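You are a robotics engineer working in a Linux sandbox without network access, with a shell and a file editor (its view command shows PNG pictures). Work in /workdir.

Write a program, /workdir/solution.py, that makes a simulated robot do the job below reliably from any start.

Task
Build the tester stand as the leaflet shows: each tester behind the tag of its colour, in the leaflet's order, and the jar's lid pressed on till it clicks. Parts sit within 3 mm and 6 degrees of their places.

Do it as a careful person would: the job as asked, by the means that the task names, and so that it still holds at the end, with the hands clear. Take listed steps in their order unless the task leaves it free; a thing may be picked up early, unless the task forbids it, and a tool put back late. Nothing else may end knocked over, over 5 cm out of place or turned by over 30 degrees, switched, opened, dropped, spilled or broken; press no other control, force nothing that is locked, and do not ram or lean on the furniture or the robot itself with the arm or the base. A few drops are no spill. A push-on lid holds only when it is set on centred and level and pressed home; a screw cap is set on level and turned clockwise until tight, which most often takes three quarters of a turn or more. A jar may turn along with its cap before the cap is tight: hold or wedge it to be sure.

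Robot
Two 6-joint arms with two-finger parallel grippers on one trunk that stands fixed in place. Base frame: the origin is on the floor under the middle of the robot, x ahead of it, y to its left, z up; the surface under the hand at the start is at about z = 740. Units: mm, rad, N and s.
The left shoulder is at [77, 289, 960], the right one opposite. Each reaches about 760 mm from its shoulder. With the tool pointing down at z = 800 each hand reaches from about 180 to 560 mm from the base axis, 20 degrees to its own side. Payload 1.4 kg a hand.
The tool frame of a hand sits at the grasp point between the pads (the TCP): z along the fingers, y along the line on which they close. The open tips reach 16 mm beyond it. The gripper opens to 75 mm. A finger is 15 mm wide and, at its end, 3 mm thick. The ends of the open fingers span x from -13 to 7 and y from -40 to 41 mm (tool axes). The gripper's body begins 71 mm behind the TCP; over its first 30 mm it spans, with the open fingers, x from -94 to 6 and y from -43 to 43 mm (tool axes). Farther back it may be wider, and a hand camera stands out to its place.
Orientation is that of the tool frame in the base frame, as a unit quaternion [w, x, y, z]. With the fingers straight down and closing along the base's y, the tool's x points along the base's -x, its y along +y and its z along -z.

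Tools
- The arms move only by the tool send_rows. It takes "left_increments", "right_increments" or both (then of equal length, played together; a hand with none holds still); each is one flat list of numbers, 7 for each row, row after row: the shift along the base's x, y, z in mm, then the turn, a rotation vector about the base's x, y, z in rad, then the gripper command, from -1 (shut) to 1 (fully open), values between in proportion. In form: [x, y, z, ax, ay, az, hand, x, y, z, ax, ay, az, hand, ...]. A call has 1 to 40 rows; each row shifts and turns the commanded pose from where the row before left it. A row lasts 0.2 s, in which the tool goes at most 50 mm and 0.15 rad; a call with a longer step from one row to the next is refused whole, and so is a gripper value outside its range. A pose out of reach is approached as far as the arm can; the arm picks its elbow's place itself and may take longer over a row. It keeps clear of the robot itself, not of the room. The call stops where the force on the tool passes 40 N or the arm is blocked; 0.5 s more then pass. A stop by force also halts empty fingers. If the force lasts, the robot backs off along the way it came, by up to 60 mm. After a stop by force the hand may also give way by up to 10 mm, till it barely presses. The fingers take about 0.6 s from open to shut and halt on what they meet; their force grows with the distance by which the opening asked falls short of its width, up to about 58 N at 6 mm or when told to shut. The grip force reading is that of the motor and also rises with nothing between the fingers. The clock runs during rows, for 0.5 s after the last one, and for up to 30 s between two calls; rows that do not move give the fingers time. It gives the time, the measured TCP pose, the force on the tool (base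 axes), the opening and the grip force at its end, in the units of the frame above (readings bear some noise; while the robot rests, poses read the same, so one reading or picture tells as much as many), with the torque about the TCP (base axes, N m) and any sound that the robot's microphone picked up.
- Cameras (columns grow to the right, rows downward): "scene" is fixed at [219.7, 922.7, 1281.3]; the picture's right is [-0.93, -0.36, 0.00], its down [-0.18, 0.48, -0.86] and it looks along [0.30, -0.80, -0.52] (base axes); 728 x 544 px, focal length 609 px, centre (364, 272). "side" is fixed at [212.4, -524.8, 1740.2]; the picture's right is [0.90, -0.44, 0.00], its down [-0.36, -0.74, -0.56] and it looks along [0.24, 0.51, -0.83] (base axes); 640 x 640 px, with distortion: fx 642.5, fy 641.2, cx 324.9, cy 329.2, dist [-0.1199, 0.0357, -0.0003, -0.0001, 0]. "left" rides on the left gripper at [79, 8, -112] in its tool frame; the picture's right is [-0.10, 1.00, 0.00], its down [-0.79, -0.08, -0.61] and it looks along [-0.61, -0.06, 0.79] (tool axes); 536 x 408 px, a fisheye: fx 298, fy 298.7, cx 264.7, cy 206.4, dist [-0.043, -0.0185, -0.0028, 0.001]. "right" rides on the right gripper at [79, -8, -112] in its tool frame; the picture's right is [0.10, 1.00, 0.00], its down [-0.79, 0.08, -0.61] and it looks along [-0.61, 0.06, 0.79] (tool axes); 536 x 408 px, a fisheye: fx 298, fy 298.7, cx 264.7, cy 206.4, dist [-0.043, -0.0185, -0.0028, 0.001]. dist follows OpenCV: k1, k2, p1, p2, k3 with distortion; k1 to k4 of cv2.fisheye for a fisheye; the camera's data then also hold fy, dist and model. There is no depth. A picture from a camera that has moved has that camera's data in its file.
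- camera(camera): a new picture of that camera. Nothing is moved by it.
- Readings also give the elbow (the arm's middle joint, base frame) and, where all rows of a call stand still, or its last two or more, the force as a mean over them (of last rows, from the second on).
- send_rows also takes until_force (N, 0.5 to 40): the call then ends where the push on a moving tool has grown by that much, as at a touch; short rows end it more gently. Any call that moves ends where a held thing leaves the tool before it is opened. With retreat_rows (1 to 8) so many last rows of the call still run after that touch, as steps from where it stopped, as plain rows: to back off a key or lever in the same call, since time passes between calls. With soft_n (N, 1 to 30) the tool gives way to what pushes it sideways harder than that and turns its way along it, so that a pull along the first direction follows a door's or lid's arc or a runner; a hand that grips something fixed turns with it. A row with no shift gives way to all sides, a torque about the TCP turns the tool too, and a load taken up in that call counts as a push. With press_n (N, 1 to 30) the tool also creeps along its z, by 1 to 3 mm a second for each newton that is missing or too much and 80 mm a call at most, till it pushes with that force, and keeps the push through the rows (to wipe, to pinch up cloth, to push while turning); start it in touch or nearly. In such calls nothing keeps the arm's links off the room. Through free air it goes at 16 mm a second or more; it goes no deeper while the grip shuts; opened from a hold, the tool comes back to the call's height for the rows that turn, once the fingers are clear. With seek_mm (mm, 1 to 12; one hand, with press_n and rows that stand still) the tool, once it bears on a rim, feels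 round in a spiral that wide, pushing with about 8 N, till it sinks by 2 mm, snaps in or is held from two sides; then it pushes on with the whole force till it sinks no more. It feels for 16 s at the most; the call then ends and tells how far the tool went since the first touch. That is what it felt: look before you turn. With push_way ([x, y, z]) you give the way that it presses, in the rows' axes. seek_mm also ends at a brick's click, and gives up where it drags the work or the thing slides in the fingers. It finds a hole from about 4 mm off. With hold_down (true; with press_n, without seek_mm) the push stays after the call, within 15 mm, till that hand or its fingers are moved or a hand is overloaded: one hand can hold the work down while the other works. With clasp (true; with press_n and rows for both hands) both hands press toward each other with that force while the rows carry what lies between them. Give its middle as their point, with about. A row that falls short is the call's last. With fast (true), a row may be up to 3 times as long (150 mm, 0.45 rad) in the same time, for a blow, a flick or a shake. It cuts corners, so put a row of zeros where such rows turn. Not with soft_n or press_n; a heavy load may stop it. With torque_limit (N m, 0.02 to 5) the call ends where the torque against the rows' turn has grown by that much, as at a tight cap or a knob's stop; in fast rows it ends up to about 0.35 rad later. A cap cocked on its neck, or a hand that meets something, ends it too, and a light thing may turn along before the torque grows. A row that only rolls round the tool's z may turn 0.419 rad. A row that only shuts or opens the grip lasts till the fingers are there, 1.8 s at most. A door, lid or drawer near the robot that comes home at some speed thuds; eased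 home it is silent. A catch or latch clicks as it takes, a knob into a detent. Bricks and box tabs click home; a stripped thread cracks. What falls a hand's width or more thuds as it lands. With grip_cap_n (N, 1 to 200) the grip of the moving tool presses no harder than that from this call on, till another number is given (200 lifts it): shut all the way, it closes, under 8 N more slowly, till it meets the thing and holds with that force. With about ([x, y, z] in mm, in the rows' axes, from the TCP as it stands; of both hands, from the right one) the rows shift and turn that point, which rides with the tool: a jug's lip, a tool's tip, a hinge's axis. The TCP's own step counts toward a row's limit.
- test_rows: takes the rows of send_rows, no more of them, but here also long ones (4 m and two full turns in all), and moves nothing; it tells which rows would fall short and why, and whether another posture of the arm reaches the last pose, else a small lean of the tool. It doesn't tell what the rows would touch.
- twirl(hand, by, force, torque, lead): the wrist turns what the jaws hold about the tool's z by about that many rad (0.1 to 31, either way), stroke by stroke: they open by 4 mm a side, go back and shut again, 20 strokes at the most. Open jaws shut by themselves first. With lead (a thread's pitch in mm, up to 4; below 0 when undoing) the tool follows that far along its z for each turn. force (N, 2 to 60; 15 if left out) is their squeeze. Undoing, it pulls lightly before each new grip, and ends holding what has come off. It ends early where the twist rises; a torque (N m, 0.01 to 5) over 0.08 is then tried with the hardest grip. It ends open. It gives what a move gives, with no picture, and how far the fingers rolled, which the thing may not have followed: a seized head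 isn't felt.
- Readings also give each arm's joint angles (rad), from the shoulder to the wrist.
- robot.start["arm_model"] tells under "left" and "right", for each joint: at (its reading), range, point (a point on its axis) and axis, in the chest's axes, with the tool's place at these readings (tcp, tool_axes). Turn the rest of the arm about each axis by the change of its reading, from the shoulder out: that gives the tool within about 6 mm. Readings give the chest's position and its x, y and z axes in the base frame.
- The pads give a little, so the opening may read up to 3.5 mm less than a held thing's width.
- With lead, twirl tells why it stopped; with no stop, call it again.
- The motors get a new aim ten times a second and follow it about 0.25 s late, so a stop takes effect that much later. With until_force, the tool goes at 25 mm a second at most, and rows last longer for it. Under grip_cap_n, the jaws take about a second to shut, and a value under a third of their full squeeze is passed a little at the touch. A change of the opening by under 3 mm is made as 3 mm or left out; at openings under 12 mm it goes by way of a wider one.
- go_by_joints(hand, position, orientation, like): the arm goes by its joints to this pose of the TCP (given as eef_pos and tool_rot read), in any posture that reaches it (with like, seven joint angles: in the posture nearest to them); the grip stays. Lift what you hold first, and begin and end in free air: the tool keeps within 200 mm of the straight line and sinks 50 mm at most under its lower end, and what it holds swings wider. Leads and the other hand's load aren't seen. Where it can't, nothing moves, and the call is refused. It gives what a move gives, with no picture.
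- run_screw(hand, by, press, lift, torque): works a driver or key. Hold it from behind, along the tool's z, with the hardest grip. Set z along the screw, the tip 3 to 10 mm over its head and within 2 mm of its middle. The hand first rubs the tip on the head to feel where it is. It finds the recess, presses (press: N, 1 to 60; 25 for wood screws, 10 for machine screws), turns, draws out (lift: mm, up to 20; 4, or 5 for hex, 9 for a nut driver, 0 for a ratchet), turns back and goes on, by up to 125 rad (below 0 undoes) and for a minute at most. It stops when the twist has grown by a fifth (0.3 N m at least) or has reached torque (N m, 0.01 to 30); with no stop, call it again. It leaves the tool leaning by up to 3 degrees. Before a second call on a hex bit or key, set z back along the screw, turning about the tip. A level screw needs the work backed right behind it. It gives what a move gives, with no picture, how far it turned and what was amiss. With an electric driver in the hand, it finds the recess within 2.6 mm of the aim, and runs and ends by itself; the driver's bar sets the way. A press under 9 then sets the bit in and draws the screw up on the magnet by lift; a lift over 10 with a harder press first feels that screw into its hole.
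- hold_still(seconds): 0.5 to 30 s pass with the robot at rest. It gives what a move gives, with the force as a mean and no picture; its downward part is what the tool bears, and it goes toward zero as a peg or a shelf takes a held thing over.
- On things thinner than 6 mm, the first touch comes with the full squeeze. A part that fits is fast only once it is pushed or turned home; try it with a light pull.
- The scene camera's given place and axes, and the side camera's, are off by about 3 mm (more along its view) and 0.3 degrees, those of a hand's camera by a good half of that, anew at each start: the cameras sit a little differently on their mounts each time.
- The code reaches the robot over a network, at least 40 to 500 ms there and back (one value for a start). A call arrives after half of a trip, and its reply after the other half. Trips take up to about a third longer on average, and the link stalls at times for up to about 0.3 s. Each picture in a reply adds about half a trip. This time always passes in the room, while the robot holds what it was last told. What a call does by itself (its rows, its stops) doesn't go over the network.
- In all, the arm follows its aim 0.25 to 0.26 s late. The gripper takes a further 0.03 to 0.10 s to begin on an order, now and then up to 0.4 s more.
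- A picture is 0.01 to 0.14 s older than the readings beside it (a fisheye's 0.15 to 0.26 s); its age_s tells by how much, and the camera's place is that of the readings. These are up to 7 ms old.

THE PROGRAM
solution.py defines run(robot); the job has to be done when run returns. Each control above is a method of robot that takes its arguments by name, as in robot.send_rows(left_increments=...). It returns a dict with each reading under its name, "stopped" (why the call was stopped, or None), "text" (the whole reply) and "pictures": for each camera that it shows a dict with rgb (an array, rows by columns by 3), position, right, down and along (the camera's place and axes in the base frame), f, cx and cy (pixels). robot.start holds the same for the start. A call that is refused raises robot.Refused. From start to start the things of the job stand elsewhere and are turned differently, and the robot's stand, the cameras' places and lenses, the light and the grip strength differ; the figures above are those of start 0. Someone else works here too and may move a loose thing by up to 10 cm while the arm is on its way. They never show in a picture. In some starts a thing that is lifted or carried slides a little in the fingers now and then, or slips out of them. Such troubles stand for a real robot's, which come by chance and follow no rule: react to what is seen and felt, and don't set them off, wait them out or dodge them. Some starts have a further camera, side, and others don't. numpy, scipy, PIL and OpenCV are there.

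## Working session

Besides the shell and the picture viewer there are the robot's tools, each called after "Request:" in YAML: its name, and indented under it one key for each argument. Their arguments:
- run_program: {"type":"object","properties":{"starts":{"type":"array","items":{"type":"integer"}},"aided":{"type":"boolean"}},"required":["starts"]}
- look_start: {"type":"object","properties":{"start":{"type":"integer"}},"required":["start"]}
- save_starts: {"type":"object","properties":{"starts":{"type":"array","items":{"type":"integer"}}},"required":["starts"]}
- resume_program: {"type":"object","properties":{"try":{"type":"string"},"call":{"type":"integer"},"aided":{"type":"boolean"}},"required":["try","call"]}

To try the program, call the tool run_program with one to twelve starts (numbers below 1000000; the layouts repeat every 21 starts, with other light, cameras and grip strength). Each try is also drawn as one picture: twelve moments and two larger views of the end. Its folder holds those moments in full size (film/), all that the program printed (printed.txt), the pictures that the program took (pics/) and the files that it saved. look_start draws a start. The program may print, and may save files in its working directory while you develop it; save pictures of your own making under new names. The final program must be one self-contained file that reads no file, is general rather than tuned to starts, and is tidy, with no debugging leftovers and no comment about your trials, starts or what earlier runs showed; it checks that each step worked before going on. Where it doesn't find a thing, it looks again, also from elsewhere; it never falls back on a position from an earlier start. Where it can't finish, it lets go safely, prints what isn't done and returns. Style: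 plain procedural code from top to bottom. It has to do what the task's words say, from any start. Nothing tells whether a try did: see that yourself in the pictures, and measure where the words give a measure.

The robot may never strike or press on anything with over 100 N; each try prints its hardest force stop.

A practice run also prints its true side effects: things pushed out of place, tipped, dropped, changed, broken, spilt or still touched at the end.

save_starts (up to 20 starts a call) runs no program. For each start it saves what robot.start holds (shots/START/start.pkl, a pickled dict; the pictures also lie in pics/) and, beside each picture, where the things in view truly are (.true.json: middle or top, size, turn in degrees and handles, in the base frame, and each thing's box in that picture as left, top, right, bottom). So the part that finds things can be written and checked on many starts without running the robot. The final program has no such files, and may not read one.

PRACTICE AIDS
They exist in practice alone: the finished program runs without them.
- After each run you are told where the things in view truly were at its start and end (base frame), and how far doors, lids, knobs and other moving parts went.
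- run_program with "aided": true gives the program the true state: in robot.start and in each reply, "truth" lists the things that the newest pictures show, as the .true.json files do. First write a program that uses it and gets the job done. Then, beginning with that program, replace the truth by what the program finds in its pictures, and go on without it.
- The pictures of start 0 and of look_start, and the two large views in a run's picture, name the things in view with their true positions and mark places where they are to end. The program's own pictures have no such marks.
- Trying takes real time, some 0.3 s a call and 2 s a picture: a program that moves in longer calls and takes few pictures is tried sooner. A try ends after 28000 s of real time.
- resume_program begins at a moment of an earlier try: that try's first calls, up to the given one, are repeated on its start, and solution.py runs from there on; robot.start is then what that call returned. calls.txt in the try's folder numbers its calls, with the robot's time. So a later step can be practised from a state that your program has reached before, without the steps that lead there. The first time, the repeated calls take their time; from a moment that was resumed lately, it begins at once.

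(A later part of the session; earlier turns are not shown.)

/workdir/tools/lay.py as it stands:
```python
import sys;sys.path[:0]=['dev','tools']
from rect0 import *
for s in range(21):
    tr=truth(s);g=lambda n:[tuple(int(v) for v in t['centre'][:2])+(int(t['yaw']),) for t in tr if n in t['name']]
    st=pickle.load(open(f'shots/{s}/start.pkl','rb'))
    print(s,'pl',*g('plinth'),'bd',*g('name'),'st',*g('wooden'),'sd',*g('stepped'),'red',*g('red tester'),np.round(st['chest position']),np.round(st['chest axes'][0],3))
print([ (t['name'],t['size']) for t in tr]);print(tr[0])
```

```bash
cd /workdir && cat src/p7_hand.py src/p8_drag.py src/dev.py dev/r1.py dev/r2.py tools/lib.py tools/t13.py tools/vl.py tools/ed.py
```

```text
# ---------------------------------------------------------------- handling

def park(hand):
    side = 1 if hand == 'left' else -1
    goal = shift(330, 420 * side, 1000) @ pointing(0, 0)
    if apart(where(hand), goal)[0] > 60:
        travel(hand, goal)


def view_merit(hand, T, points, busy):
    """How well a hand at T sees points past the balls of the busy arm."""
    q, miss = solve(hand, T)
    if miss > 1 or slack(hand, q) < 0.1:
        return -10.0
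    balls, C = arm_balls(hand, q), T @ NODES['camera ' + hand]['T']
    room = min(gap(balls, obstacles(), 40), ball_gap(balls, busy) - 25)
    rays, ranges, centres = unit(points - C[:3, 3]), norm(points - C[:3, 3]), busy[:, :3] - C[:3, 3]
    along = rays @ centres.T
    hidden = ((norm(centres) ** 2 - along ** 2 < busy[:, 3] ** 2) & (along < ranges[:, None] - 10)).any(1)
    fingers = [(SHAPES['finger +'], T @ shift(y=37)), (SHAPES['finger -'], T @ shift(y=-37)), (SHAPES['palm'], T)]
    hidden |= cast(obstacles() + fingers, C[:3, 3], rays)[0] < ranges - 10
    hidden |= (abs(rays @ C[:3, 0]) > 0.68) | (abs(rays @ C[:3, 1]) > 0.58)
    return 1 - hidden.mean() - ranges.mean() / 700 + min(room - 35, 0) / 15


def watch(hand, points, busy_poses=()):
    """Puts a free hand where its camera sees points, clear of the other hand's poses."""
    worker, middle = other(hand), points.mean(0)
    postures = [solve(worker, T)[0] for T in busy_poses] or [joints(worker)]
    busy = np.vstack([arm_balls(worker, q, load=False) for q in postures])
    options = [(view_merit(hand, where(hand), points, busy) + 0.12, None)]
    for off, tilt, far in itertools.product(range(-60, 61, 20), (0, 15, 30, 45), (220, 280, 350)):
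        T = pointing(bearing(hand, middle) + off, tilt)
        T[:3, 3] = middle - apply(T, NODES['camera ' + hand]['T'][:3, 3] + far * unit([-0.27, 0, 1]))
        options.append((view_merit(hand, T, points, busy), T))
    score, T = max(options, key=lambda option: option[0])
    log('watch', hand, round(score, 2), None if T is None else six(T))
    if T is not None:
        travel(hand, T)
    if ARM[hand]['opening'] < 70:
        set_fingers(hand, 75)


def locate(name):
    for camera in ('left', 'right', 'scene'):
        look(camera, name)


def grip(hand, name, grasp, opening, width, hover=18):
    """Closes the fingers on a thing; grasp is the tool's pose in the thing's frame."""
    travel(hand, backed_off(where(name) @ grasp, hover + 25))
    look(hand, name)
    if abs(ARM[hand]['opening'] - opening) > 2:
        set_fingers(hand, opening)
    glide(hand, backed_off(where(name) @ grasp, hover))
    look(hand, name)
    settle(hand, backed_off(where(name) @ grasp, hover))
    log('hover', six(inv(backed_off(where(name) @ grasp, hover)) @ where(hand)))
    glide(hand, where(name) @ grasp, 6)
    log('in', six(inv(where(name) @ grasp) @ where(hand)))
    set_fingers(hand, 0)
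    log('shut', six(inv(where(name) @ grasp) @ where(hand)), ARM[hand]['opening'])
    if abs(ARM[hand]['opening'] - (width - 1)) < 3:
        return True
    let_go(hand, opening)
    return False


def let_go(hand, opening):
    set_fingers(hand, opening)
    glide(hand, backed_off(where(hand), 50), 8)


def take_up(hand, name, grasp):
    """Notes that a part is in the fingers, which centre and square it."""
    hang(name, hand)
    loosen(name, spread(0.5, 0.5, 0.3, 0.5, 0.5, 1.0))
    H, E = np.zeros((3, len(BELIEF['cov']))), NODES[name]['T'] @ grasp
    H[:, NODES[name]['states']] = twist(inv(grasp))[[1, 3, 5]]
    constrain(H, -np.r_[E[1, 3], rotvec(E[:3, :3])[[0, 2]]], [0.4, 0.012, 0.03])


def pick(hand, name):
    kind = kind_of(name)
    score, at_pick, at_place, T = choose_grasp(hand, name)
    grasp = inv(where(name)) @ T
    log('PICK', name, np.array([score, at_pick, at_place]), six(T), grasp[:3, 3], np.degrees(np.arccos(-grasp[2, 2])).round())
    if not grip(hand, name, grasp, WIDTH[kind] + 9, WIDTH[kind], HOVER[kind]):
        raise Trouble('the fingers missed the ' + name)
    take_up(hand, name, grasp)
    glide(hand, shift(z=LIFT[kind]) @ where(hand), 5)
    log('lifted', ARM[hand]['opening'], six(NODES[name]['T'] @ grasp))


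HOVER = dict(side=30, step=22, board=30, tag=22, tester=28, cup=35, jar=30, lid=18)
LIFT = dict(side=30, step=30, board=30, tag=25, tester=25, cup=25, jar=25, lid=25)

# How each kind of part enters its seat: the corner that leads, the tilt about
# x and y that puts it lowest, how far inside the rim it is aimed, the depth.
ENTRY = dict(
    side=((4, 60), (-3, 6), (-2.5, -3), 20 - SLOT_FLOOR),
    step=((95, 0), (0, 3), (0, 0), 14),
    board=((95, -2), (8, 2), (0, 1.5), 18),
    tag=((18, 1.5), (-12, 5), (-2.5, -1.4), 16 - TAG_FLOOR),
    tester=((0, 12.4), (-8, 0), (0, -2.5), 16 - TESTER_FLOOR),
    cup=((20, 0), (0, 6), (-2.5, 0), 20 - WELL_FLOOR),
    jar=((0, 20), (-6, 0), (0, -2.5), 20 - WELL_FLOOR),
    lid=((0, 20), (-5, 0), (0, 2), 8))


def frame_lean():
    """By how much (rad) the sides lean along the plinth."""
    return np.mean([rotvec(NODES[name]['T'][:3, :3])[1] for name in FRAME[:2]])


def unsteady_frame(degrees):
    """The sides have play in their slots, and the whole frame can lean with them."""
    mode = np.zeros(len(BELIEF['cov']))
    for name in FRAME:
        if NODES[name]['parent'] == 'plinth':
            mode[NODES[name]['states']] = ((0, 0, 0, 0, 1, 0) if kind_of(name) == 'side'
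                                           else (PLACES[name][2, 3] - SLOT_FLOOR, 0, 0, 0, 0, 0))
            loosen(name, spread(0.1, 0.05, 0.02, 0.02, 0.2 * (kind_of(name) == 'side'), 0.02))
    BELIEF['cov'] += np.outer(mode, mode) * np.radians(degrees) ** 2


def note_seated(name):
    T = PLACES[name]
    if kind_of(name) in ('step', 'board'):
        T = T @ shift(x=NODES[name]['T'][0, 3])
    put(name, BASES[name], T, spread(0.3, 0.2, 0.1, 0.1, 0.3, 0.1))


def entry_pose(name, height, tilted=1.0, inside=1.0):
    """The part on its way in, with its leading corner at a height over the seat's floor."""
    corner, tilt, inset, _ = ENTRY[kind_of(name)]
    return (seat_of(name) @ shift(*np.add(corner, np.multiply(inset, inside)), height)
            @ turn(*np.multiply(tilt, tilted)) @ shift(*np.negative(corner)))


def tool_for(name, W):
    return W @ turn(z=ROBOT['spin']) @ inv(NODES[name]['T'])


def play(hand, name, keys):
    """Leads a held part through keys: rows, pose, force and the point it acts at (seat's axes)."""
    seat, poses, forces, points = seat_of(name), [], [], []
    last = (where(name) @ turn(z=-ROBOT['spin']), np.zeros(3), np.array(keys[0][3], float))
    for rows, W, force, point in keys:
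        for f in np.arange(1, rows + 1) / rows:
            poses.append(blend(last[0], W, f))
            forces.append(seat[:3, :3] @ (last[1] + f * (force - last[1])))
            points.append(apply(poses[-1], last[2] + f * (point - last[2])))
        last = W, np.array(force, float), np.array(point, float)
    path = joint_path(hand, [tool_for(name, W) for W in poses])
    return drive(hand, path, [spring(hand, *row) for row in zip(path, forces, points)])


def seat_error(name):
    return inv(seat_of(name)) @ where(name) @ turn(z=-ROBOT['spin'])


def circling(name, press, sideways, turns):
    angles = np.radians(np.arange(180, 180 + 360 * turns, 90))
    return [(2, seat_of(name), (sideways[0] * np.cos(a), sideways[1] * np.sin(a), -press), (0, 0, 0)) for a in angles]


def proud(name):
    """How far (mm) the highest part of a thing's foot is above its seat."""
    foot = NODES[name]['shape']['skin']
    return apply(seat_error(name), foot[foot[:, 2] < 0.1])[:, 2].max()


def insert(hand, name):
    kind, helper = kind_of(name), other(hand)
    corner, _, inset, depth = ENTRY[kind]
    lead, bias = np.r_[corner, 0], -2.0 * np.r_[np.sign(inset), 0]
    grasp = inv(NODES[name]['T'])
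    ROBOT['spin'] = yaw_of(inv(seat_of(name)) @ best_turn(hand, name, seat_of(name), grasp)[1] @ inv(grasp))
    hover = entry_pose(name, depth + 6)
    form = NODES[name]['shape']
    foot = form['skin'][form['skin'][:, 2] < 20]
    watch(helper, apply(hover, foot), [tool_for(name, shift(z=z) @ hover) for z in (-depth, 40)])
    travel(hand, tool_for(name, shift(z=25) @ hover))
    loosen(name, spread(0.5, 0.5, 0.5, 0.5, 0.5, 0.5))
    look(hand, name)
    for attempt in range(4):
        glide(hand, tool_for(name, entry_pose(name, depth + 6)), 6)
        for camera in (helper, hand):
            look(camera, name)
        settle(hand, tool_for(name, entry_pose(name, depth + 5)), 0.8)
        log('aimed', six(inv(entry_pose(name, depth + 5)) @ where(name) @ turn(z=-ROBOT['spin'])))
        checkpoint(name + ' aim')
        play(hand, name, [(4, entry_pose(name, depth - 2), (0, 0, 0), lead),
                          (2, entry_pose(name, depth - 2), -2.0 * UP, lead),
                          (5, entry_pose(name, depth - 3, 1, 0), bias - 2.0 * UP, lead),
                          (6, entry_pose(name, depth / 3, 0, 0), 0.5 * bias - 2.5 * UP, 0.5 * lead),
                          (3, seat_of(name), -3 * UP, (0, 0, 0))])
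        log('pressed', six(seat_error(name)), proud(name).round(1))
        if proud(name) > 1:
            play(hand, name, [(1, seat_of(name), -3 * UP, (0, 0, 0))] + circling(name, 3, (0 if kind == 'board' else 2.5, 2), 1.5)
                 + [(2, seat_of(name), -3 * UP, (0, 0, 0))])
            log('wiggled', six(seat_error(name)), proud(name).round(1))
        if proud(name) < 3.5:
            break
        set_fingers(hand, 0)
        glide(hand, shift(z=depth + 6 - seat_error(name)[2, 3]) @ where(hand), 5)
        unsteady_frame(2)
    play(hand, name, [(4, ideal_seat(name) @ shift(z=seat_error(name)[2, 3]), -0.5 * UP, (0, 0, 0))])
    set_fingers(hand, 0)
    log('relaxed', six(seat_error(name)))
    hang(name, BASES[name])
    loosen(name, spread(0.7, 0.7, 1.5, 1, 1, 1))
    let_go(hand, WIDTH[kind] + 9)
    unsteady_frame(2)
    for camera in (helper, hand):
        look(camera, name)
    log('DONE', name, six(seat_error(name)), 'lean', np.degrees(frame_lean()).round(1), true_error(name))
    note_seated(name)


# ----------------------------------------------- bringing the plinth in reach
# The plinth is too heavy to lift. A hand pinches the wall beside a slot and
# slides it; value iteration over x, y and yaw chooses the strokes.

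GRID_LOW, GRID_STEP, GRID_SIZE = np.array([245, -130, -180.0]), np.array([15, 15, 10.0]), (27, 32, 36)
HANDLES = [np.array([x, y, 26.5]) for x in (-107.1, 107.1) for y in (-18, 76)]
STAGES = 25.0 * np.arange(1, 7)
SLIDING_FORCE, FRICTION_RADIUS = 14.5, 135.0


def cell(states):
    index = np.round((states - GRID_LOW) / GRID_STEP).astype(int)
    return np.ravel_multi_index(index.T, GRID_SIZE, ('clip', 'clip', 'wrap'))


def turned(states, x, y):
    """The points at x and y on plinths that stand at x, y and yaw."""
    c, s = np.cos(np.radians(states[:, 2])), np.sin(np.radians(states[:, 2]))
    return states[:, :2] + np.c_[c * x - s * y, s * x + c * y]


def crowding(states):
    """What it costs for the plinth to come near other things or the table's edge."""
    free, origin = np.ones((500, 500), np.uint8), np.array([0, -400])
    free[:, :60], free[:, 358:] = 0, 0
    for name in things():
        if name != 'plinth' and NODES[name]['parent'] is None:
            outline = (apply(where(name), NODES[name]['shape']['skin'])[:, :2] - origin) / 2
            cv2.fillConvexPoly(free, cv2.convexHull(outline.astype(np.int32)), 0)
    field = 2 * (cv2.distanceTransform(free, cv2.DIST_L2, 5) - cv2.distanceTransform(1 - free, cv2.DIST_L2, 5))
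    room = np.full(len(states), 60.0)
    for f, side in itertools.product(np.linspace(-1, 1, 15), (-1, 1)):
        for x, y in ((115 * f, 95 * side), (115 * side, 95 * f)):
            column, row = np.clip((turned(states, x, y) - origin) / 2, 0, 499).astype(int).T
            room = np.minimum(room, field[row, column])
    return (np.maximum(48 - room, 0) / 26) ** 3


def misplacement(states):
    off = np.c_[states[:, :2] - (405, 70), wrap(states[:, 2] + 30)]
    return ((off / (36, 65, 27)) ** 4).sum(1)


def can_pinch(states, handle):
    """A rough test of reach, for each hand and each way round."""
    at, answers = turned(states, *handle[:2]), []
    for hand, flip in itertools.product(HANDS, (90, -90)):
        out, heading = at - ARM[hand]['base'][:2], np.radians(states[:, 2] + flip)
        way = np.c_[np.cos(heading), np.sin(heading)]
        ahead = (way * unit(out)).sum(1)
        wrist = np.where(ahead > 0.3, -50, 45)[:, None] * way
        answers.append((ahead > -0.25) & (abs(norm(out + wrist) - 355) < 150)
                       & (at[:, 0] + np.minimum(wrist, -85 * way)[:, 0] > 225))
    return np.array(answers)


def slide(handle, way, length):
    """The plinth's motion, in its own frame, when a handle is drawn along a line.

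    Gives x, y and yaw for every 5 mm, and the force that this takes.
    """
    state, course, forces = np.zeros((1, 3)), [], []
    for _ in range(round(length / 5)):
        lever = (turned(state, -handle[1], handle[0]) - state[:, :2])[0] / FRICTION_RADIUS
        move = np.linalg.solve(np.eye(2) + np.outer(lever, lever), way)
        state = state + 5 * np.r_[move, np.degrees(lever @ move / FRICTION_RADIUS)]
        course.append(state[0])
        forces.append(SLIDING_FORCE * move / np.sqrt(move @ way))
    return np.array(course), np.array(forces)


STROKES = [(k, np.array([np.cos(a), np.sin(a)]), length) for k in range(len(HANDLES))
           for a in np.radians(range(0, 360, 20)) for length in STAGES]


def stroke_table(states, crowd, reach):
    """For each stroke from each state: its cost and the cell in which it ends."""
    costs, ends = [], []
    for k, way, length in STROKES:
        if length == STAGES[0]:
            cost, able, course = np.ones(len(states)), reach[k][:, cell(states)], slide(HANDLES[k], way, STAGES[-1])[0]
        x, y, yaw = course[round(length / 5) - 1]
        end = cell(np.c_[turned(states, x, y), states[:, 2] + yaw])
        cost, able = cost + 0.08 + 0.4 * crowd[end], able & reach[k][:, end]
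        costs.append(np.where(able.any(0), cost, 1e6).astype(np.float32))
        ends.append(end.astype(np.int32))
    return np.array(costs), np.array(ends)


def plan_strokes():
    """The strokes that are worth making from where the plinth stands, best first."""
    grid = GRID_LOW + GRID_STEP * np.indices(GRID_SIZE).reshape(3, -1).T
    crowd, reach = crowding(grid), [can_pinch(grid, handle) for handle in HANDLES]
    costs, ends = stroke_table(grid, crowd, reach)
    value = (misplacement(grid) + crowd).astype(np.float32)
    for _ in range(14):
        value = np.minimum(value, (costs + value[ends]).min(0))
    here = np.array([[*where('plinth')[:2, 3], yaw_of(where('plinth'))]])
    costs, ends = stroke_table(here, crowd, reach)
    total = (costs + value[ends])[:, 0]
    worth = min(misplacement(here)[0] + crowding(here)[0] - 0.5, total.min() + 10)
    return [STROKES[k] for k in np.argsort(total) if total[k] < worth]


def stroke_poses(handle, way, length):
    """The plinth's poses along a stroke, and the forces on it."""
    W, (course, forces) = where('plinth'), slide(handle, way, length)
    return [W] + [W @ shift(x, y) @ turn(z=yaw) for x, y, yaw in course], forces @ W[:3, :2].T


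def choose_pinch(handle, poses):
    options, items = [], obstacles('plinth')
    for hand, heading, tilt in itertools.product(HANDS, (90, -90), (0, 15, 30, 40)):
        grasp = pose(handle) @ pointing(heading, tilt)
        worst = min(merit(hand, W @ grasp, 21, items) for W in poses[::5])
        options.append((worst - tilt / 30, worst, hand, grasp))
    return max(options, key=lambda option: option[0])[1:]


def drag(hand, grasp, poses, forces):
    if not grip(hand, 'plinth', grasp, 21, 16):
        return
    moved = where(hand) @ inv(poses[0] @ grasp)
    path = joint_path(hand, [moved @ W @ grasp for W in poses[:1] * 3 + poses[2::2] + poses[-1:] * 3])
    forces = [0.4 * forces[0], 0.8 * forces[0], forces[0], *forces[1::2], 0.8 * forces[-1], 0.4 * forces[-1], 0 * UP]
    hang('plinth', hand)
    drive(hand, path, [spring(hand, q, force) for q, force in zip(path, forces)])
    set_fingers(hand, 0)
    W = where('plinth')
    put('plinth', None, shift(*W[:2, 3], TABLE) @ turn(z=yaw_of(W)), on_surface(8, 5))
    let_go(hand, 21)


def bring_plinth():
    for _ in range(16):
        locate('plinth')
        for k, way, length in plan_strokes():
            poses, forces = stroke_poses(HANDLES[k], way, length)
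            worst, hand, grasp = choose_pinch(HANDLES[k], poses)
            if worst > 2:
                park(other(hand))
                drag(hand, grasp, poses, forces)
                break
        else:
            break
    if misplacement(np.array([[*where('plinth')[:2, 3], yaw_of(where('plinth'))]]))[0] > 12:
        raise Trouble('the plinth could not be brought within reach')


# ---------------------------------------------------------------- dev only
import pickle,time,os,json
np.set_printoptions(precision=2,suppress=True,linewidth=200)
DEV=dict(calls=0,pics=0,t0=time.time())
class Link:
    def __init__(s,robot): s.r=robot;s.start=robot.start;s.Refused=robot.Refused
    def __getattr__(s,k):
        def f(**kw):
            DEV['calls']+=1;r=getattr(s.r,k)(**kw)
            if 'truth' in r:DEV['truth']=r['truth']
            if k!='camera' and (r.get('stopped') or 'short' in r['text']):log('!!',r['stopped'],[l for l in r['text'].split('\n') if 'short' in l])
            return r
        return f
def log(*a):
    with open('log.txt','a') as f:print('[%d %ds]'%(DEV['calls'],time.time()-DEV['t0']),*a,file=f)
def overlay(pic,names=None,k=1.5):
    it=scenery();s=edge_samples(pic,names or things(),it);d,q=find_edges(pic,s,2)
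    im=cv2.resize(pic['rgb'][...,::-1],None,fx=k,fy=k,interpolation=cv2.INTER_CUBIC);im=np.clip(im*1.2,0,255).astype(np.uint8)
    for u,dd,qq in zip(s['pixel'],d,q):
        cv2.circle(im,tuple(np.round(((u+.5)*k-.5)*16).astype(int)),10,(0,255,0) if qq>0 and abs(dd)<1 else (0,0,255),-1,cv2.LINE_AA,4)
    return np.ascontiguousarray(im[::-1,::-1]) if pic.get('model')=='fisheye' else im
def state():
    return dict(nodes={n:{k:v for k,v in d.items() if k!='shape'} for n,d in NODES.items()},cov=BELIEF['cov'],arm=ARM,robot={k:v for k,v in ROBOT.items() if k not in('link','reply')},calls=DEV['calls'])
def load_state(st):
    NODES.clear();ARM.clear()
    for n,d in st['nodes'].items():NODES[n]=dict(d,shape=SHAPES.get(n if n in SHAPES else n.split()[0]))
    BELIEF['cov']=st['cov'];ARM.update(st['arm']);[a.setdefault('stops',a['range']+[[-.5],[.2]]) for a in ARM.values()];[a.setdefault('mount',NODES['camera '+h]['T']) for h,a in ARM.items()];ROBOT.update(st['robot']);DEV['calls']=st['calls']
def checkpoint(tag):
    pickle.dump(state(),open('ck_%s.pkl'%tag.replace(' ','_'),'wb'));log('== checkpoint',tag,'call',DEV['calls'])
_look=look
def look(camera,*wanted,**kw):
    before=pickle.dumps(state());t=time.process_time();pic=_look(camera,*wanted,**kw)
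    pickle.dump(dict(before=pickle.loads(before),after=state(),pic={k:v for k,v in pic.items() if isinstance(k,str)},wanted=wanted),open('look_%04d.pkl'%DEV['calls'],'wb'))
    log('look',camera,{str(k):round(float(v),2) for k,v in pic['share'].items()},'%.1fs'%(time.process_time()-t))
    return pic
def six(T): return np.r_[T[:3,3],np.degrees(rotvec(T[:3,:3]))]
def from_truth(tr):
    P=lambda t:shift(*t['centre'][:2],t['foot_top_z'][0])@turn(z=t['yaw'])
    g=lambda n:[P(t) for t in tr if n in t['name']]
    declare_things()
    for n,T in (('plinth',g('plinth')[0]),('left tray',g('name board')[0]@shift(z=-8)),('right tray',g('red tester')[0]@shift(z=-8))):
        put(n,None,T,on_surface(1,1));NODES[n]['lost']=False
    for n,T in zip(('step 1','step 2'),sorted(g('wooden'),key=lambda T:T[0,3])):
        par='left tray' if T[2,3]>743 else None;put(n,par,inv(where(par))@T,on_surface(1,1));NODES[n]['lost']=False
def true_error(name):
    tr=DEV.get('truth') or [];P=lambda t:shift(*t['centre'][:2],t['foot_top_z'][0])@turn(z=t['yaw'])
    pl=[P(t) for t in tr if 'plinth' in t['name']]
    if not pl:return None
    c=[(norm(np.array(t['centre'])[:2]-where(name)[:2,3])+abs(t['foot_top_z'][0]-where(name)[2,3]),k) for k,t in enumerate(tr) if all(w in t['name'] or w.isdigit() for w in name.split())]
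    if not c:return None
    t=tr[min(c)[1]];return six(inv(pl[0]@inv(where('plinth'))@ideal_seat(name))@P(t))[[0,1,2,5]],t['tilt']
_send=send
def send(hand,commands,grips=None,**kw):
    a=ARM[hand];q0=a['read'].copy();r=_send(hand,commands,grips,**kw)
    with open('sends.pkl','ab') as f:pickle.dump(dict(call=DEV['calls'],hand=hand,q0=q0,cmd=np.array(commands),q1=a['read'].copy(),held=held(hand),by=sys._getframe(2).f_code.co_name,force=ROBOT['reply'][hand+'_contact_force']),f)
    return r
import sys
def resume(robot,path):
    ROBOT['link']=Link(robot);load_state(pickle.load(open('/workdir/runs/'+path,'rb')));ROBOT['reply']=robot.start
def run(robot):
    connect(Link(robot));from_truth(robot.start['truth'])
    for h in HANDS: fit(dict(robot.start['pictures'][h],node='camera '+h),[h+' +',h+' -'],0.5)
    bring_plinth();checkpoint('dragged')
    for name,hand,_ in build_order()[:2]:
        pick(hand,name);insert(hand,name);checkpoint(name)
def run(robot):
    resume(robot,'013_start9/ck_step_2.pkl')
    for n in FRAME[:4]:note_seated(n)
    for name,hand,_,_ in build_order()[4:11]:
        pick(hand,name);insert(hand,name);checkpoint(name)
import sys,glob,os
sys.path[:0]=['/workdir/tools']
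_src=''.join(open(f).read() for f in sorted(glob.glob('/workdir/src/p[0-9]*.py')))+open('/workdir/src/dev.py').read()
exec(compile(_src,'all','exec'))
from mont import mont
def log(*a): print(*a)
def truth(s):
    T={}
    for f in glob.glob(f'/workdir/shots/{s}/pics/*.true.json'):
        for t in json.load(open(f))['things']: T[(t['name'],tuple(t['centre']))]=t
    return [t for k,t in sorted(T.items())]
class Fake:
    def __init__(s,n): s.start=pickle.load(open(f'/workdir/shots/{n}/start.pkl','rb'))
    def camera(s,camera): return dict(pictures={camera:s.start['pictures'][camera]})
def begin(n,tr=True):
    NODES.clear();ARM.clear();BELIEF['cov']=np.zeros((0,0));connect(Fake(n))
    if tr:from_truth(truth(n))
def draw(eye,at,f=500,size=(420,340),balls=None):
    eye,at=np.array(eye,float),np.array(at,float);z=unit(at-eye);x=unit(np.cross(z,UP));C=pose(eye,np.c_[x,np.cross(z,x),z])
    pic=dict(f=f,cx=size[0]/2,cy=size[1]/2);uv=np.stack(np.meshgrid(np.arange(size[0]),np.arange(size[1])),-1).reshape(-1,2)
    im=cast(list(scenery().values()),eye,sight_line(pic,uv)@C[:3,:3].T)[1].reshape(size[1],size[0],3)[...,::-1].astype(np.uint8).copy()
    for b in ([] if balls is None else balls):
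        P=apply(inv(C),b[:3]);cv2.circle(im,tuple(project(pic,P).astype(int)),int(b[3]*f/norm(P)),(0,0,255))
    return im
def worst(balls,skip=()):
    o=[(gap(balls,[(NODES[n]['shape'],where(n))]),n) for n in things() if n not in skip and lineage(n)[-1] not in HANDS]+[(gap(balls,[f]),'furn%d'%k) for k,f in enumerate(FURNITURE)]
    return [(round(float(a),1),n) for a,n in sorted(o)[:3]]
def pose_arm(h,T,op=None):
    ARM[h]['read']=solve(h,T)[0]-NODES[h]['T']
    if op is not None:ARM[h]['opening']=op
exec(open('/workdir/tools/lib.py').read())
for n in map(int,sys.argv[1:]):
    begin(n);true={k:where(k) for k in things()};begin(n,False);declare_things();pic=snap('scene');o=[];t=time.time()
    for name,c,r,yw in (('plinth',(510,100),(110,170),(-180,180)),('left tray',(560,420),(90,150),(-115,-64)),('right tray',(590,-220),(90,150),(-115,-64)),('step 1',(420,390),(190,190),(-180,180)),('step 2',(420,390),(190,190),(-180,180))):
        sh=search(pic,name,c,r,standing(name,yw))
        e=min(apart(where(name),true[k]) for k in true if k.split()[0]==name.split()[0])
        o.append('%s %.2f %s'%(name[:2],sh,'--' if NODES[name]['lost'] else '%d/%d'%e))
    print(n,' | '.join(o),'%.0fs'%(time.time()-t),flush=True)
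# vl.py RUN call[:name[:zoom]] ...  -> viz/v.png ; raw crop beside overlay crop
exec(open('/workdir/tools/lib.py').read())
def getlook(run,call,which='after'):
    d=pickle.load(open(glob.glob(f'/workdir/runs/{run}*/look_{int(call):04d}.pkl')[0],'rb'));load_state(d[which]);return d
def crop(pic,name,size=420,zoom=None,names=None):
    C=where(pic['node']);f=NODES[name]['shape'];px=project(pic,apply(inv(C)@where(name),f['skin']));c=(px.min(0)+px.max(0))/2
    w=zoom or max(50,(px.max(0)-px.min(0)).max()*1.5);k=size/w;o=c-w/2
    M=np.array([[k,0,-k*o[0]],[0,k,-k*o[1]]]);raw=cv2.warpAffine(pic['rgb'][...,::-1],M,(size,size),flags=cv2.INTER_CUBIC)
    raw=(255*(raw/255.)**.8).astype(np.uint8);im=raw.copy()
    s=edge_samples(pic,names or things(),scenery(),2);d,q=find_edges(pic,s,2)
    for u,dd,qq in zip(s['pixel'],d,q):cv2.circle(im,tuple(np.round((u-o)*k*16).astype(int)),16,(0,255,0) if qq>0 and abs(dd)<1 else (0,0,255),-1,cv2.LINE_AA,4)
    if pic.get('model')=='fisheye':raw,im=raw[::-1,::-1],im[::-1,::-1]
    return np.ascontiguousarray(np.vstack([raw,im]))
if __name__=='__main__':
    ims=[]
    for a in sys.argv[2:]:
        a=a.split(':');d=getlook(sys.argv[1],a[0]);name=(a[1] if len(a)>1 and a[1] else d['wanted'][0]).replace('_',' ')
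        im=crop(dict(d['pic']),name,zoom=float(a[2]) if len(a)>2 else None);cv2.putText(im,a[0],(4,16),0,.55,(255,255,255));ims.append(im)
    cv2.imwrite('/workdir/viz/v.png',np.hstack(ims))
def sub(f,a,b):
    f='/workdir/src/'+f;s=open(f).read();assert s.count(a)==1,(f,a,s.count(a));open(f,'w').write(s.replace(a,b))
def cut(f,a,b,new):
    f='/workdir/src/'+f;s=open(f).read();i=s.index(a);j=s.index(b,i) if b else len(s);open(f,'w').write(s[:i]+new+s[j:])
```

View /workdir/start0/pics/000_scene.png

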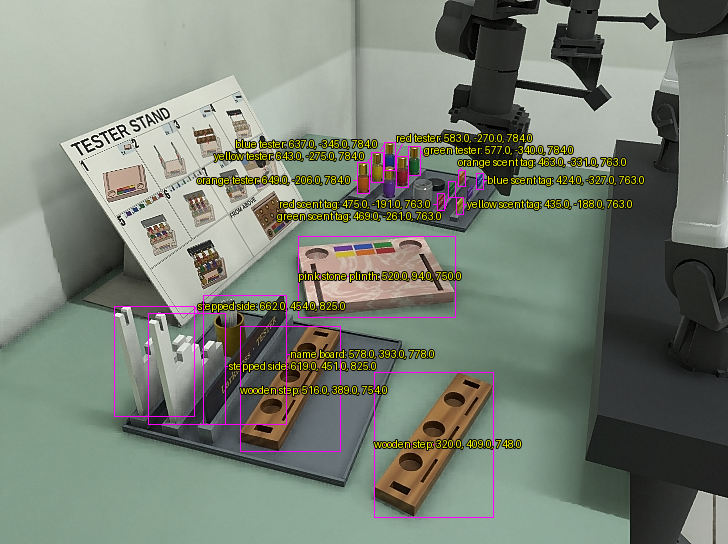

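```bash
cd /workdir && python tools/lay.py; ls runs | tail -5; ls shots/0 shots/0/pics; cat tools/mont.py; python - <<'E'
import pickle
for n in range(40):
    s=pickle.load(open(f'/workdir/shots/{n}/start.pkl','rb'))
    print(n,list(s['pictures']),[round(v) for v in s['pictures']['scene']['position']],end=' | ')
E
```

```text
0 pl (520, 94, 31) bd (578, 393, -86) st (320, 409, -101) (516, 389, -86) sd (619, 451, 4) (662, 454, 4) red (583, -270, -95) [ -0.  -0. 960.] [ 1. -0.  0.]
1 pl (500, 124, -5) bd (578, 390, -88) st (440, 386, -88) (516, 388, -88) sd (622, 446, 2) (665, 447, 2) red (586, -185, -90) [  0.  -0. 960.] [ 1. -0.  0.]
2 pl (520, 186, 179) bd (563, 508, -83) st (426, 491, -83) (501, 500, -83) sd (601, 568, 7) (643, 573, 7) red (592, -131, -92) [ -0.  -0. 960.] [ 1. -0.  0.]
3 pl (522, 127, 37) bd (530, 449, -93) st (392, 457, -93) (468, 452, -93) sd (578, 501, -3) (621, 498, -3) red (587, -177, -89) [  0.   0. 960.] [ 1. -0.  0.]
4 pl (544, 119, 62) bd (571, 423, -88) st (292, 381, 85) (509, 421, -88) sd (614, 479, 2) (657, 480, 2) red (601, -236, -88) [ -0.   0. 960.] [ 1. -0.  0.]
5 pl (499, 75, -137) bd (555, 398, -85) st (418, 387, -85) (493, 393, -85) sd (596, 457, 5) (638, 460, 5) red (579, -225, -90) [ -0.   0. 960.] [ 1. -0.  0.]
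6 pl (506, 126, 36) bd (573, 447, -88) st (315, 421, -99) (511, 444, -88) sd (616, 504, 2) (659, 506, 2) red (616, -235, -91) [ -0.  -0. 960.] [ 1. -0.  0.]
7 pl (472, 35, 121) bd (541, 342, -86) st (404, 332, -86) (479, 338, -86) sd (582, 401, 4) (625, 404, 4) red (594, -306, -93) [  0.   0. 960.] [ 1. -0.  0.]
8 pl (536, 120, 100) bd (568, 417, -94) st (430, 427, -94) (506, 422, -94) sd (617, 469, -4) (660, 466, -4) red (589, -190, -91) [  0.   0. 960.] [ 1. -0.  0.]
9 pl (527, 28, -41) bd (547, 388, -81) st (410, 367, -81) (485, 378, -81) sd (583, 449, 9) (625, 456, 9) red (579, -275, -90) [  0.   0. 960.] [ 1. -0.  0.]
10 pl (485, 118, -2) bd (578, 425, -88) st (441, 419, -88) (516, 422, -88) sd (621, 481, 2) (664, 483, 2) red (582, -208, -91) [ -0.   0. 960.] [ 1. -0.  0.]
11 pl (542, 142, -96) bd (572, 423, -93) st (307, 339, -69) (475, 415, -83) sd (620, 476, -3) (663, 474, -3) red (582, -202, -91) [  0.   0. 960.] [ 1. -0.  0.]
12 pl (479, 122, -58) bd (529, 452, -94) st (391, 462, -94) (467, 456, -94) sd (578, 504, -4) (620, 501, -4) red (596, -194, -91) [ -0.  -0. 960.] [ 1. -0.  0.]
13 pl (481, 27, 179) bd (588, 362, -90) st (291, 267, 105) (526, 363, -90) sd (633, 417, 0) (676, 417, 0) red (586, -289, -92) [ -0.   0. 960.] [ 1. -0.  0.]
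14 pl (557, 97, -170) bd (565, 385, -90) st (309, 270, 87) (503, 385, -90) sd (610, 440, 0) (653, 440, 0) red (581, -230, -92) [ -0.  -0. 960.] [ 1. -0.  0.]
15 pl (497, 123, -92) bd (580, 436, -89) st (442, 433, -89) (518, 435, -89) sd (623, 492, 1) (666, 493, 1) red (591, -183, -93) [  0.  -0. 960.] [ 1. -0.  0.]
16 pl (496, 30, 154) bd (564, 373, -87) st (312, 345, -85) (502, 370, -87) sd (607, 430, 3) (650, 432, 3) red (589, -287, -88) [ -0.   0. 960.] [ 1. -0.  0.]
17 pl (512, 90, -39) bd (569, 390, -92) st (431, 395, -92) (507, 392, -92) sd (616, 443, -2) (659, 441, -2) red (579, -225, -90) [ -0.   0. 960.] [ 1. -0.  0.]
18 pl (490, 180, -161) bd (586, 471, -90) st (448, 472, -90) (524, 472, -90) sd (632, 526, 0) (675, 526, 0) red (585, -175, -85) [ -0.  -0. 960.] [ 1. -0.  0.]
19 pl (526, 166, -176) bd (544, 439, -87) st (406, 433, -87) (482, 436, -87) sd (586, 496, 3) (629, 497, 3) red (588, -179, -87) [  0.  -0. 960.] [ 1. -0.  0.]
20 pl (494, 23, -21) bd (574, 338, -92) st (312, 368, 110) (512, 340, -92) sd (621, 392, -2) (664, 391, -2) red (588, -308, -95) [ -0.   0. 960.] [ 1. -0.  0.]
[('blue scent tag', [36.0, 3.0, 30.0]), ('blue tester', [25.0, 25.0, 72.0]), ('green scent tag', [36.0, 3.0, 30.0]), ('green tester', [25.0, 25.0, 72.0]), ('name board', [222.0, 4.0, 60.0]), ('orange scent tag', [36.0, 3.0, 30.0]), ('orange tester', [25.0, 25.0, 72.0]), ('pink stone plinth', [230.0, 190.0, 20.0]), ('red scent tag', [36.0, 3.0, 30.0]), ('red tester', [25.0, 25.0, 72.0]), ('stepped side', [8.0, 120.0, 155.0]), ('stepped side', [8.0, 120.0, 155.0]), ('wooden step', [216.0, 48.0, 16.0]), ('wooden step', [216.0, 48.0, 16.0]), ('yellow scent tag', [36.0, 3.0, 30.0]), ('yellow tester', [25.0, 25.0, 72.0])]
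{'name': 'blue scent tag', 'centre': [428.0, -363.0, 763.0], 'size': [36.0, 3.0, 30.0], 'yaw': -95.0, 'tilt': 0, 'foot_top_z': [748.0, 778.0], 'box': [45, 219, 64, 230]}
010_start1
011_start0
012_start9
013_start9
014_start9
shots/0:
pics
start.pkl

shots/0/pics:
000_left.json
000_left.png
000_left.true.json
000_right.json
000_right.png
000_right.true.json
000_scene.json
000_scene.png
000_scene.true.json
000_side.json
000_side.png
000_side.true.json
import sys,cv2,numpy as np
def mont(files,out,cols=3,scale=1.0,rot=False):
    ims=[]
    for f in files:
        im=cv2.imread(f) if isinstance(f,str) else f
        if rot: im=im[::-1,::-1].copy()
        im=cv2.resize(im,None,fx=scale,fy=scale,interpolation=cv2.INTER_CUBIC if scale>1 else cv2.INTER_AREA)
        if isinstance(f,str): cv2.putText(im,f.split('/')[-1][:-4],(5,18),0,0.6,(0,0,255),2)
        ims.append(im)
    H=max(i.shape[0] for i in ims);W=max(i.shape[1] for i in ims)
    ims=[cv2.copyMakeBorder(i,0,H-i.shape[0],0,W-i.shape[1],0) for i in ims]
    cols=min(cols,len(ims))
    while len(ims)%cols: ims.append(np.zeros_like(ims[0]))
    cv2.imwrite(out,np.vstack([np.hstack(ims[k:k+cols]) for k in range(0,len(ims),cols)]))
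if __name__=='__main__':
    a=sys.argv
    mont(a[5:],a[1],int(a[2]),float(a[3]),a[4]=='r')
0 ['scene', 'right', 'left', 'side'] [220, 923, 1281] | 1 ['scene', 'right', 'left', 'side'] [317, 981, 1078] | 2 ['scene', 'right', 'left', 'side'] [-258, 1592, 1548] | 3 ['scene', 'right', 'left', 'side'] [-18, 868, 1222] | 4 ['scene', 'right', 'left', 'side'] [60, 920, 1170] | 5 ['scene', 'right', 'left', 'side'] [74, 909, 1183] | 6 ['scene', 'right', 'left', 'side'] [-124, 835, 1192] | 7 ['scene', 'right', 'left', 'side'] [27, 836, 1097] | 8 ['scene', 'right', 'left', 'side'] [252, 955, 1235] | 9 ['scene', 'right', 'left', 'side'] [-197, 1161, 1231] | 10 ['scene', 'right', 'left', 'side'] [152, 948, 1218] | 11 ['scene', 'right', 'left', 'side'] [-53, 835, 1199] | 12 ['scene', 'right', 'left', 'side'] [33, 1335, 1120] | 13 ['scene', 'right', 'left', 'side'] [152, 875, 1260] | 14 ['scene', 'right', 'left', 'side'] [188, 908, 1227] | 15 ['scene', 'right', 'left', 'side'] [-143, 799, 1121] | 16 ['scene', 'right', 'left', 'side'] [21, 824, 1225] | 17 ['scene', 'right', 'left', 'side'] [199, 921, 1223] | 18 ['scene', 'right', 'left', 'side'] [-103, 1247, 1327] | 19 ['scene', 'right', 'left', 'side'] [-58, 858, 1126] | 20 ['scene', 'right', 'left', 'side'] [172, 905, 1148] | 21 ['scene', 'right', 'left', 'side'] [257, 938, 1259] | 22 ['scene', 'right', 'left', 'side'] [39, 884, 1137] | 23 ['scene', 'right', 'left', 'side'] [9, 967, 1213] | 24 ['scene', 'right', 'left', 'side'] [-234, 1122, 1383] | 25 ['scene', 'right', 'left', 'side'] [-48, 880, 1135] | 26 ['scene', 'right', 'left', 'side'] [-162, 1127, 1392] | 27 ['scene', 'right', 'left', 'side'] [226, 970, 1295] | 28 ['scene', 'right', 'left', 'side'] [117, 852, 1195] | 29 ['scene', 'right', 'left', 'side'] [-26, 837, 1223] | 30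 ['scene', 'right', 'left', 'side'] [-63, 845, 1080] | 31 ['scene', 'right', 'left', 'side'] [92, 935, 1170] | 32 ['scene', 'right', 'left', 'side'] [34, 863, 1283] | 33 ['scene', 'right', 'left', 'side'] [-70, 1268, 1225] | 34 ['scene', 'right', 'left', 'side'] [88, 898, 1095] | 35 ['scene', 'right', 'left', 'side'] [-147, 1127, 1322] | 36 ['scene', 'right', 'left', 'side'] [-97, 852, 1068] | 37 ['scene', 'right', 'left', 'side'] [-37, 833, 1118] | 38 ['scene', 'right', 'left', 'side'] [-62, 821, 1171] | 39 ['scene', 'right', 'left', 'side'] [97, 987, 1161] | 
```

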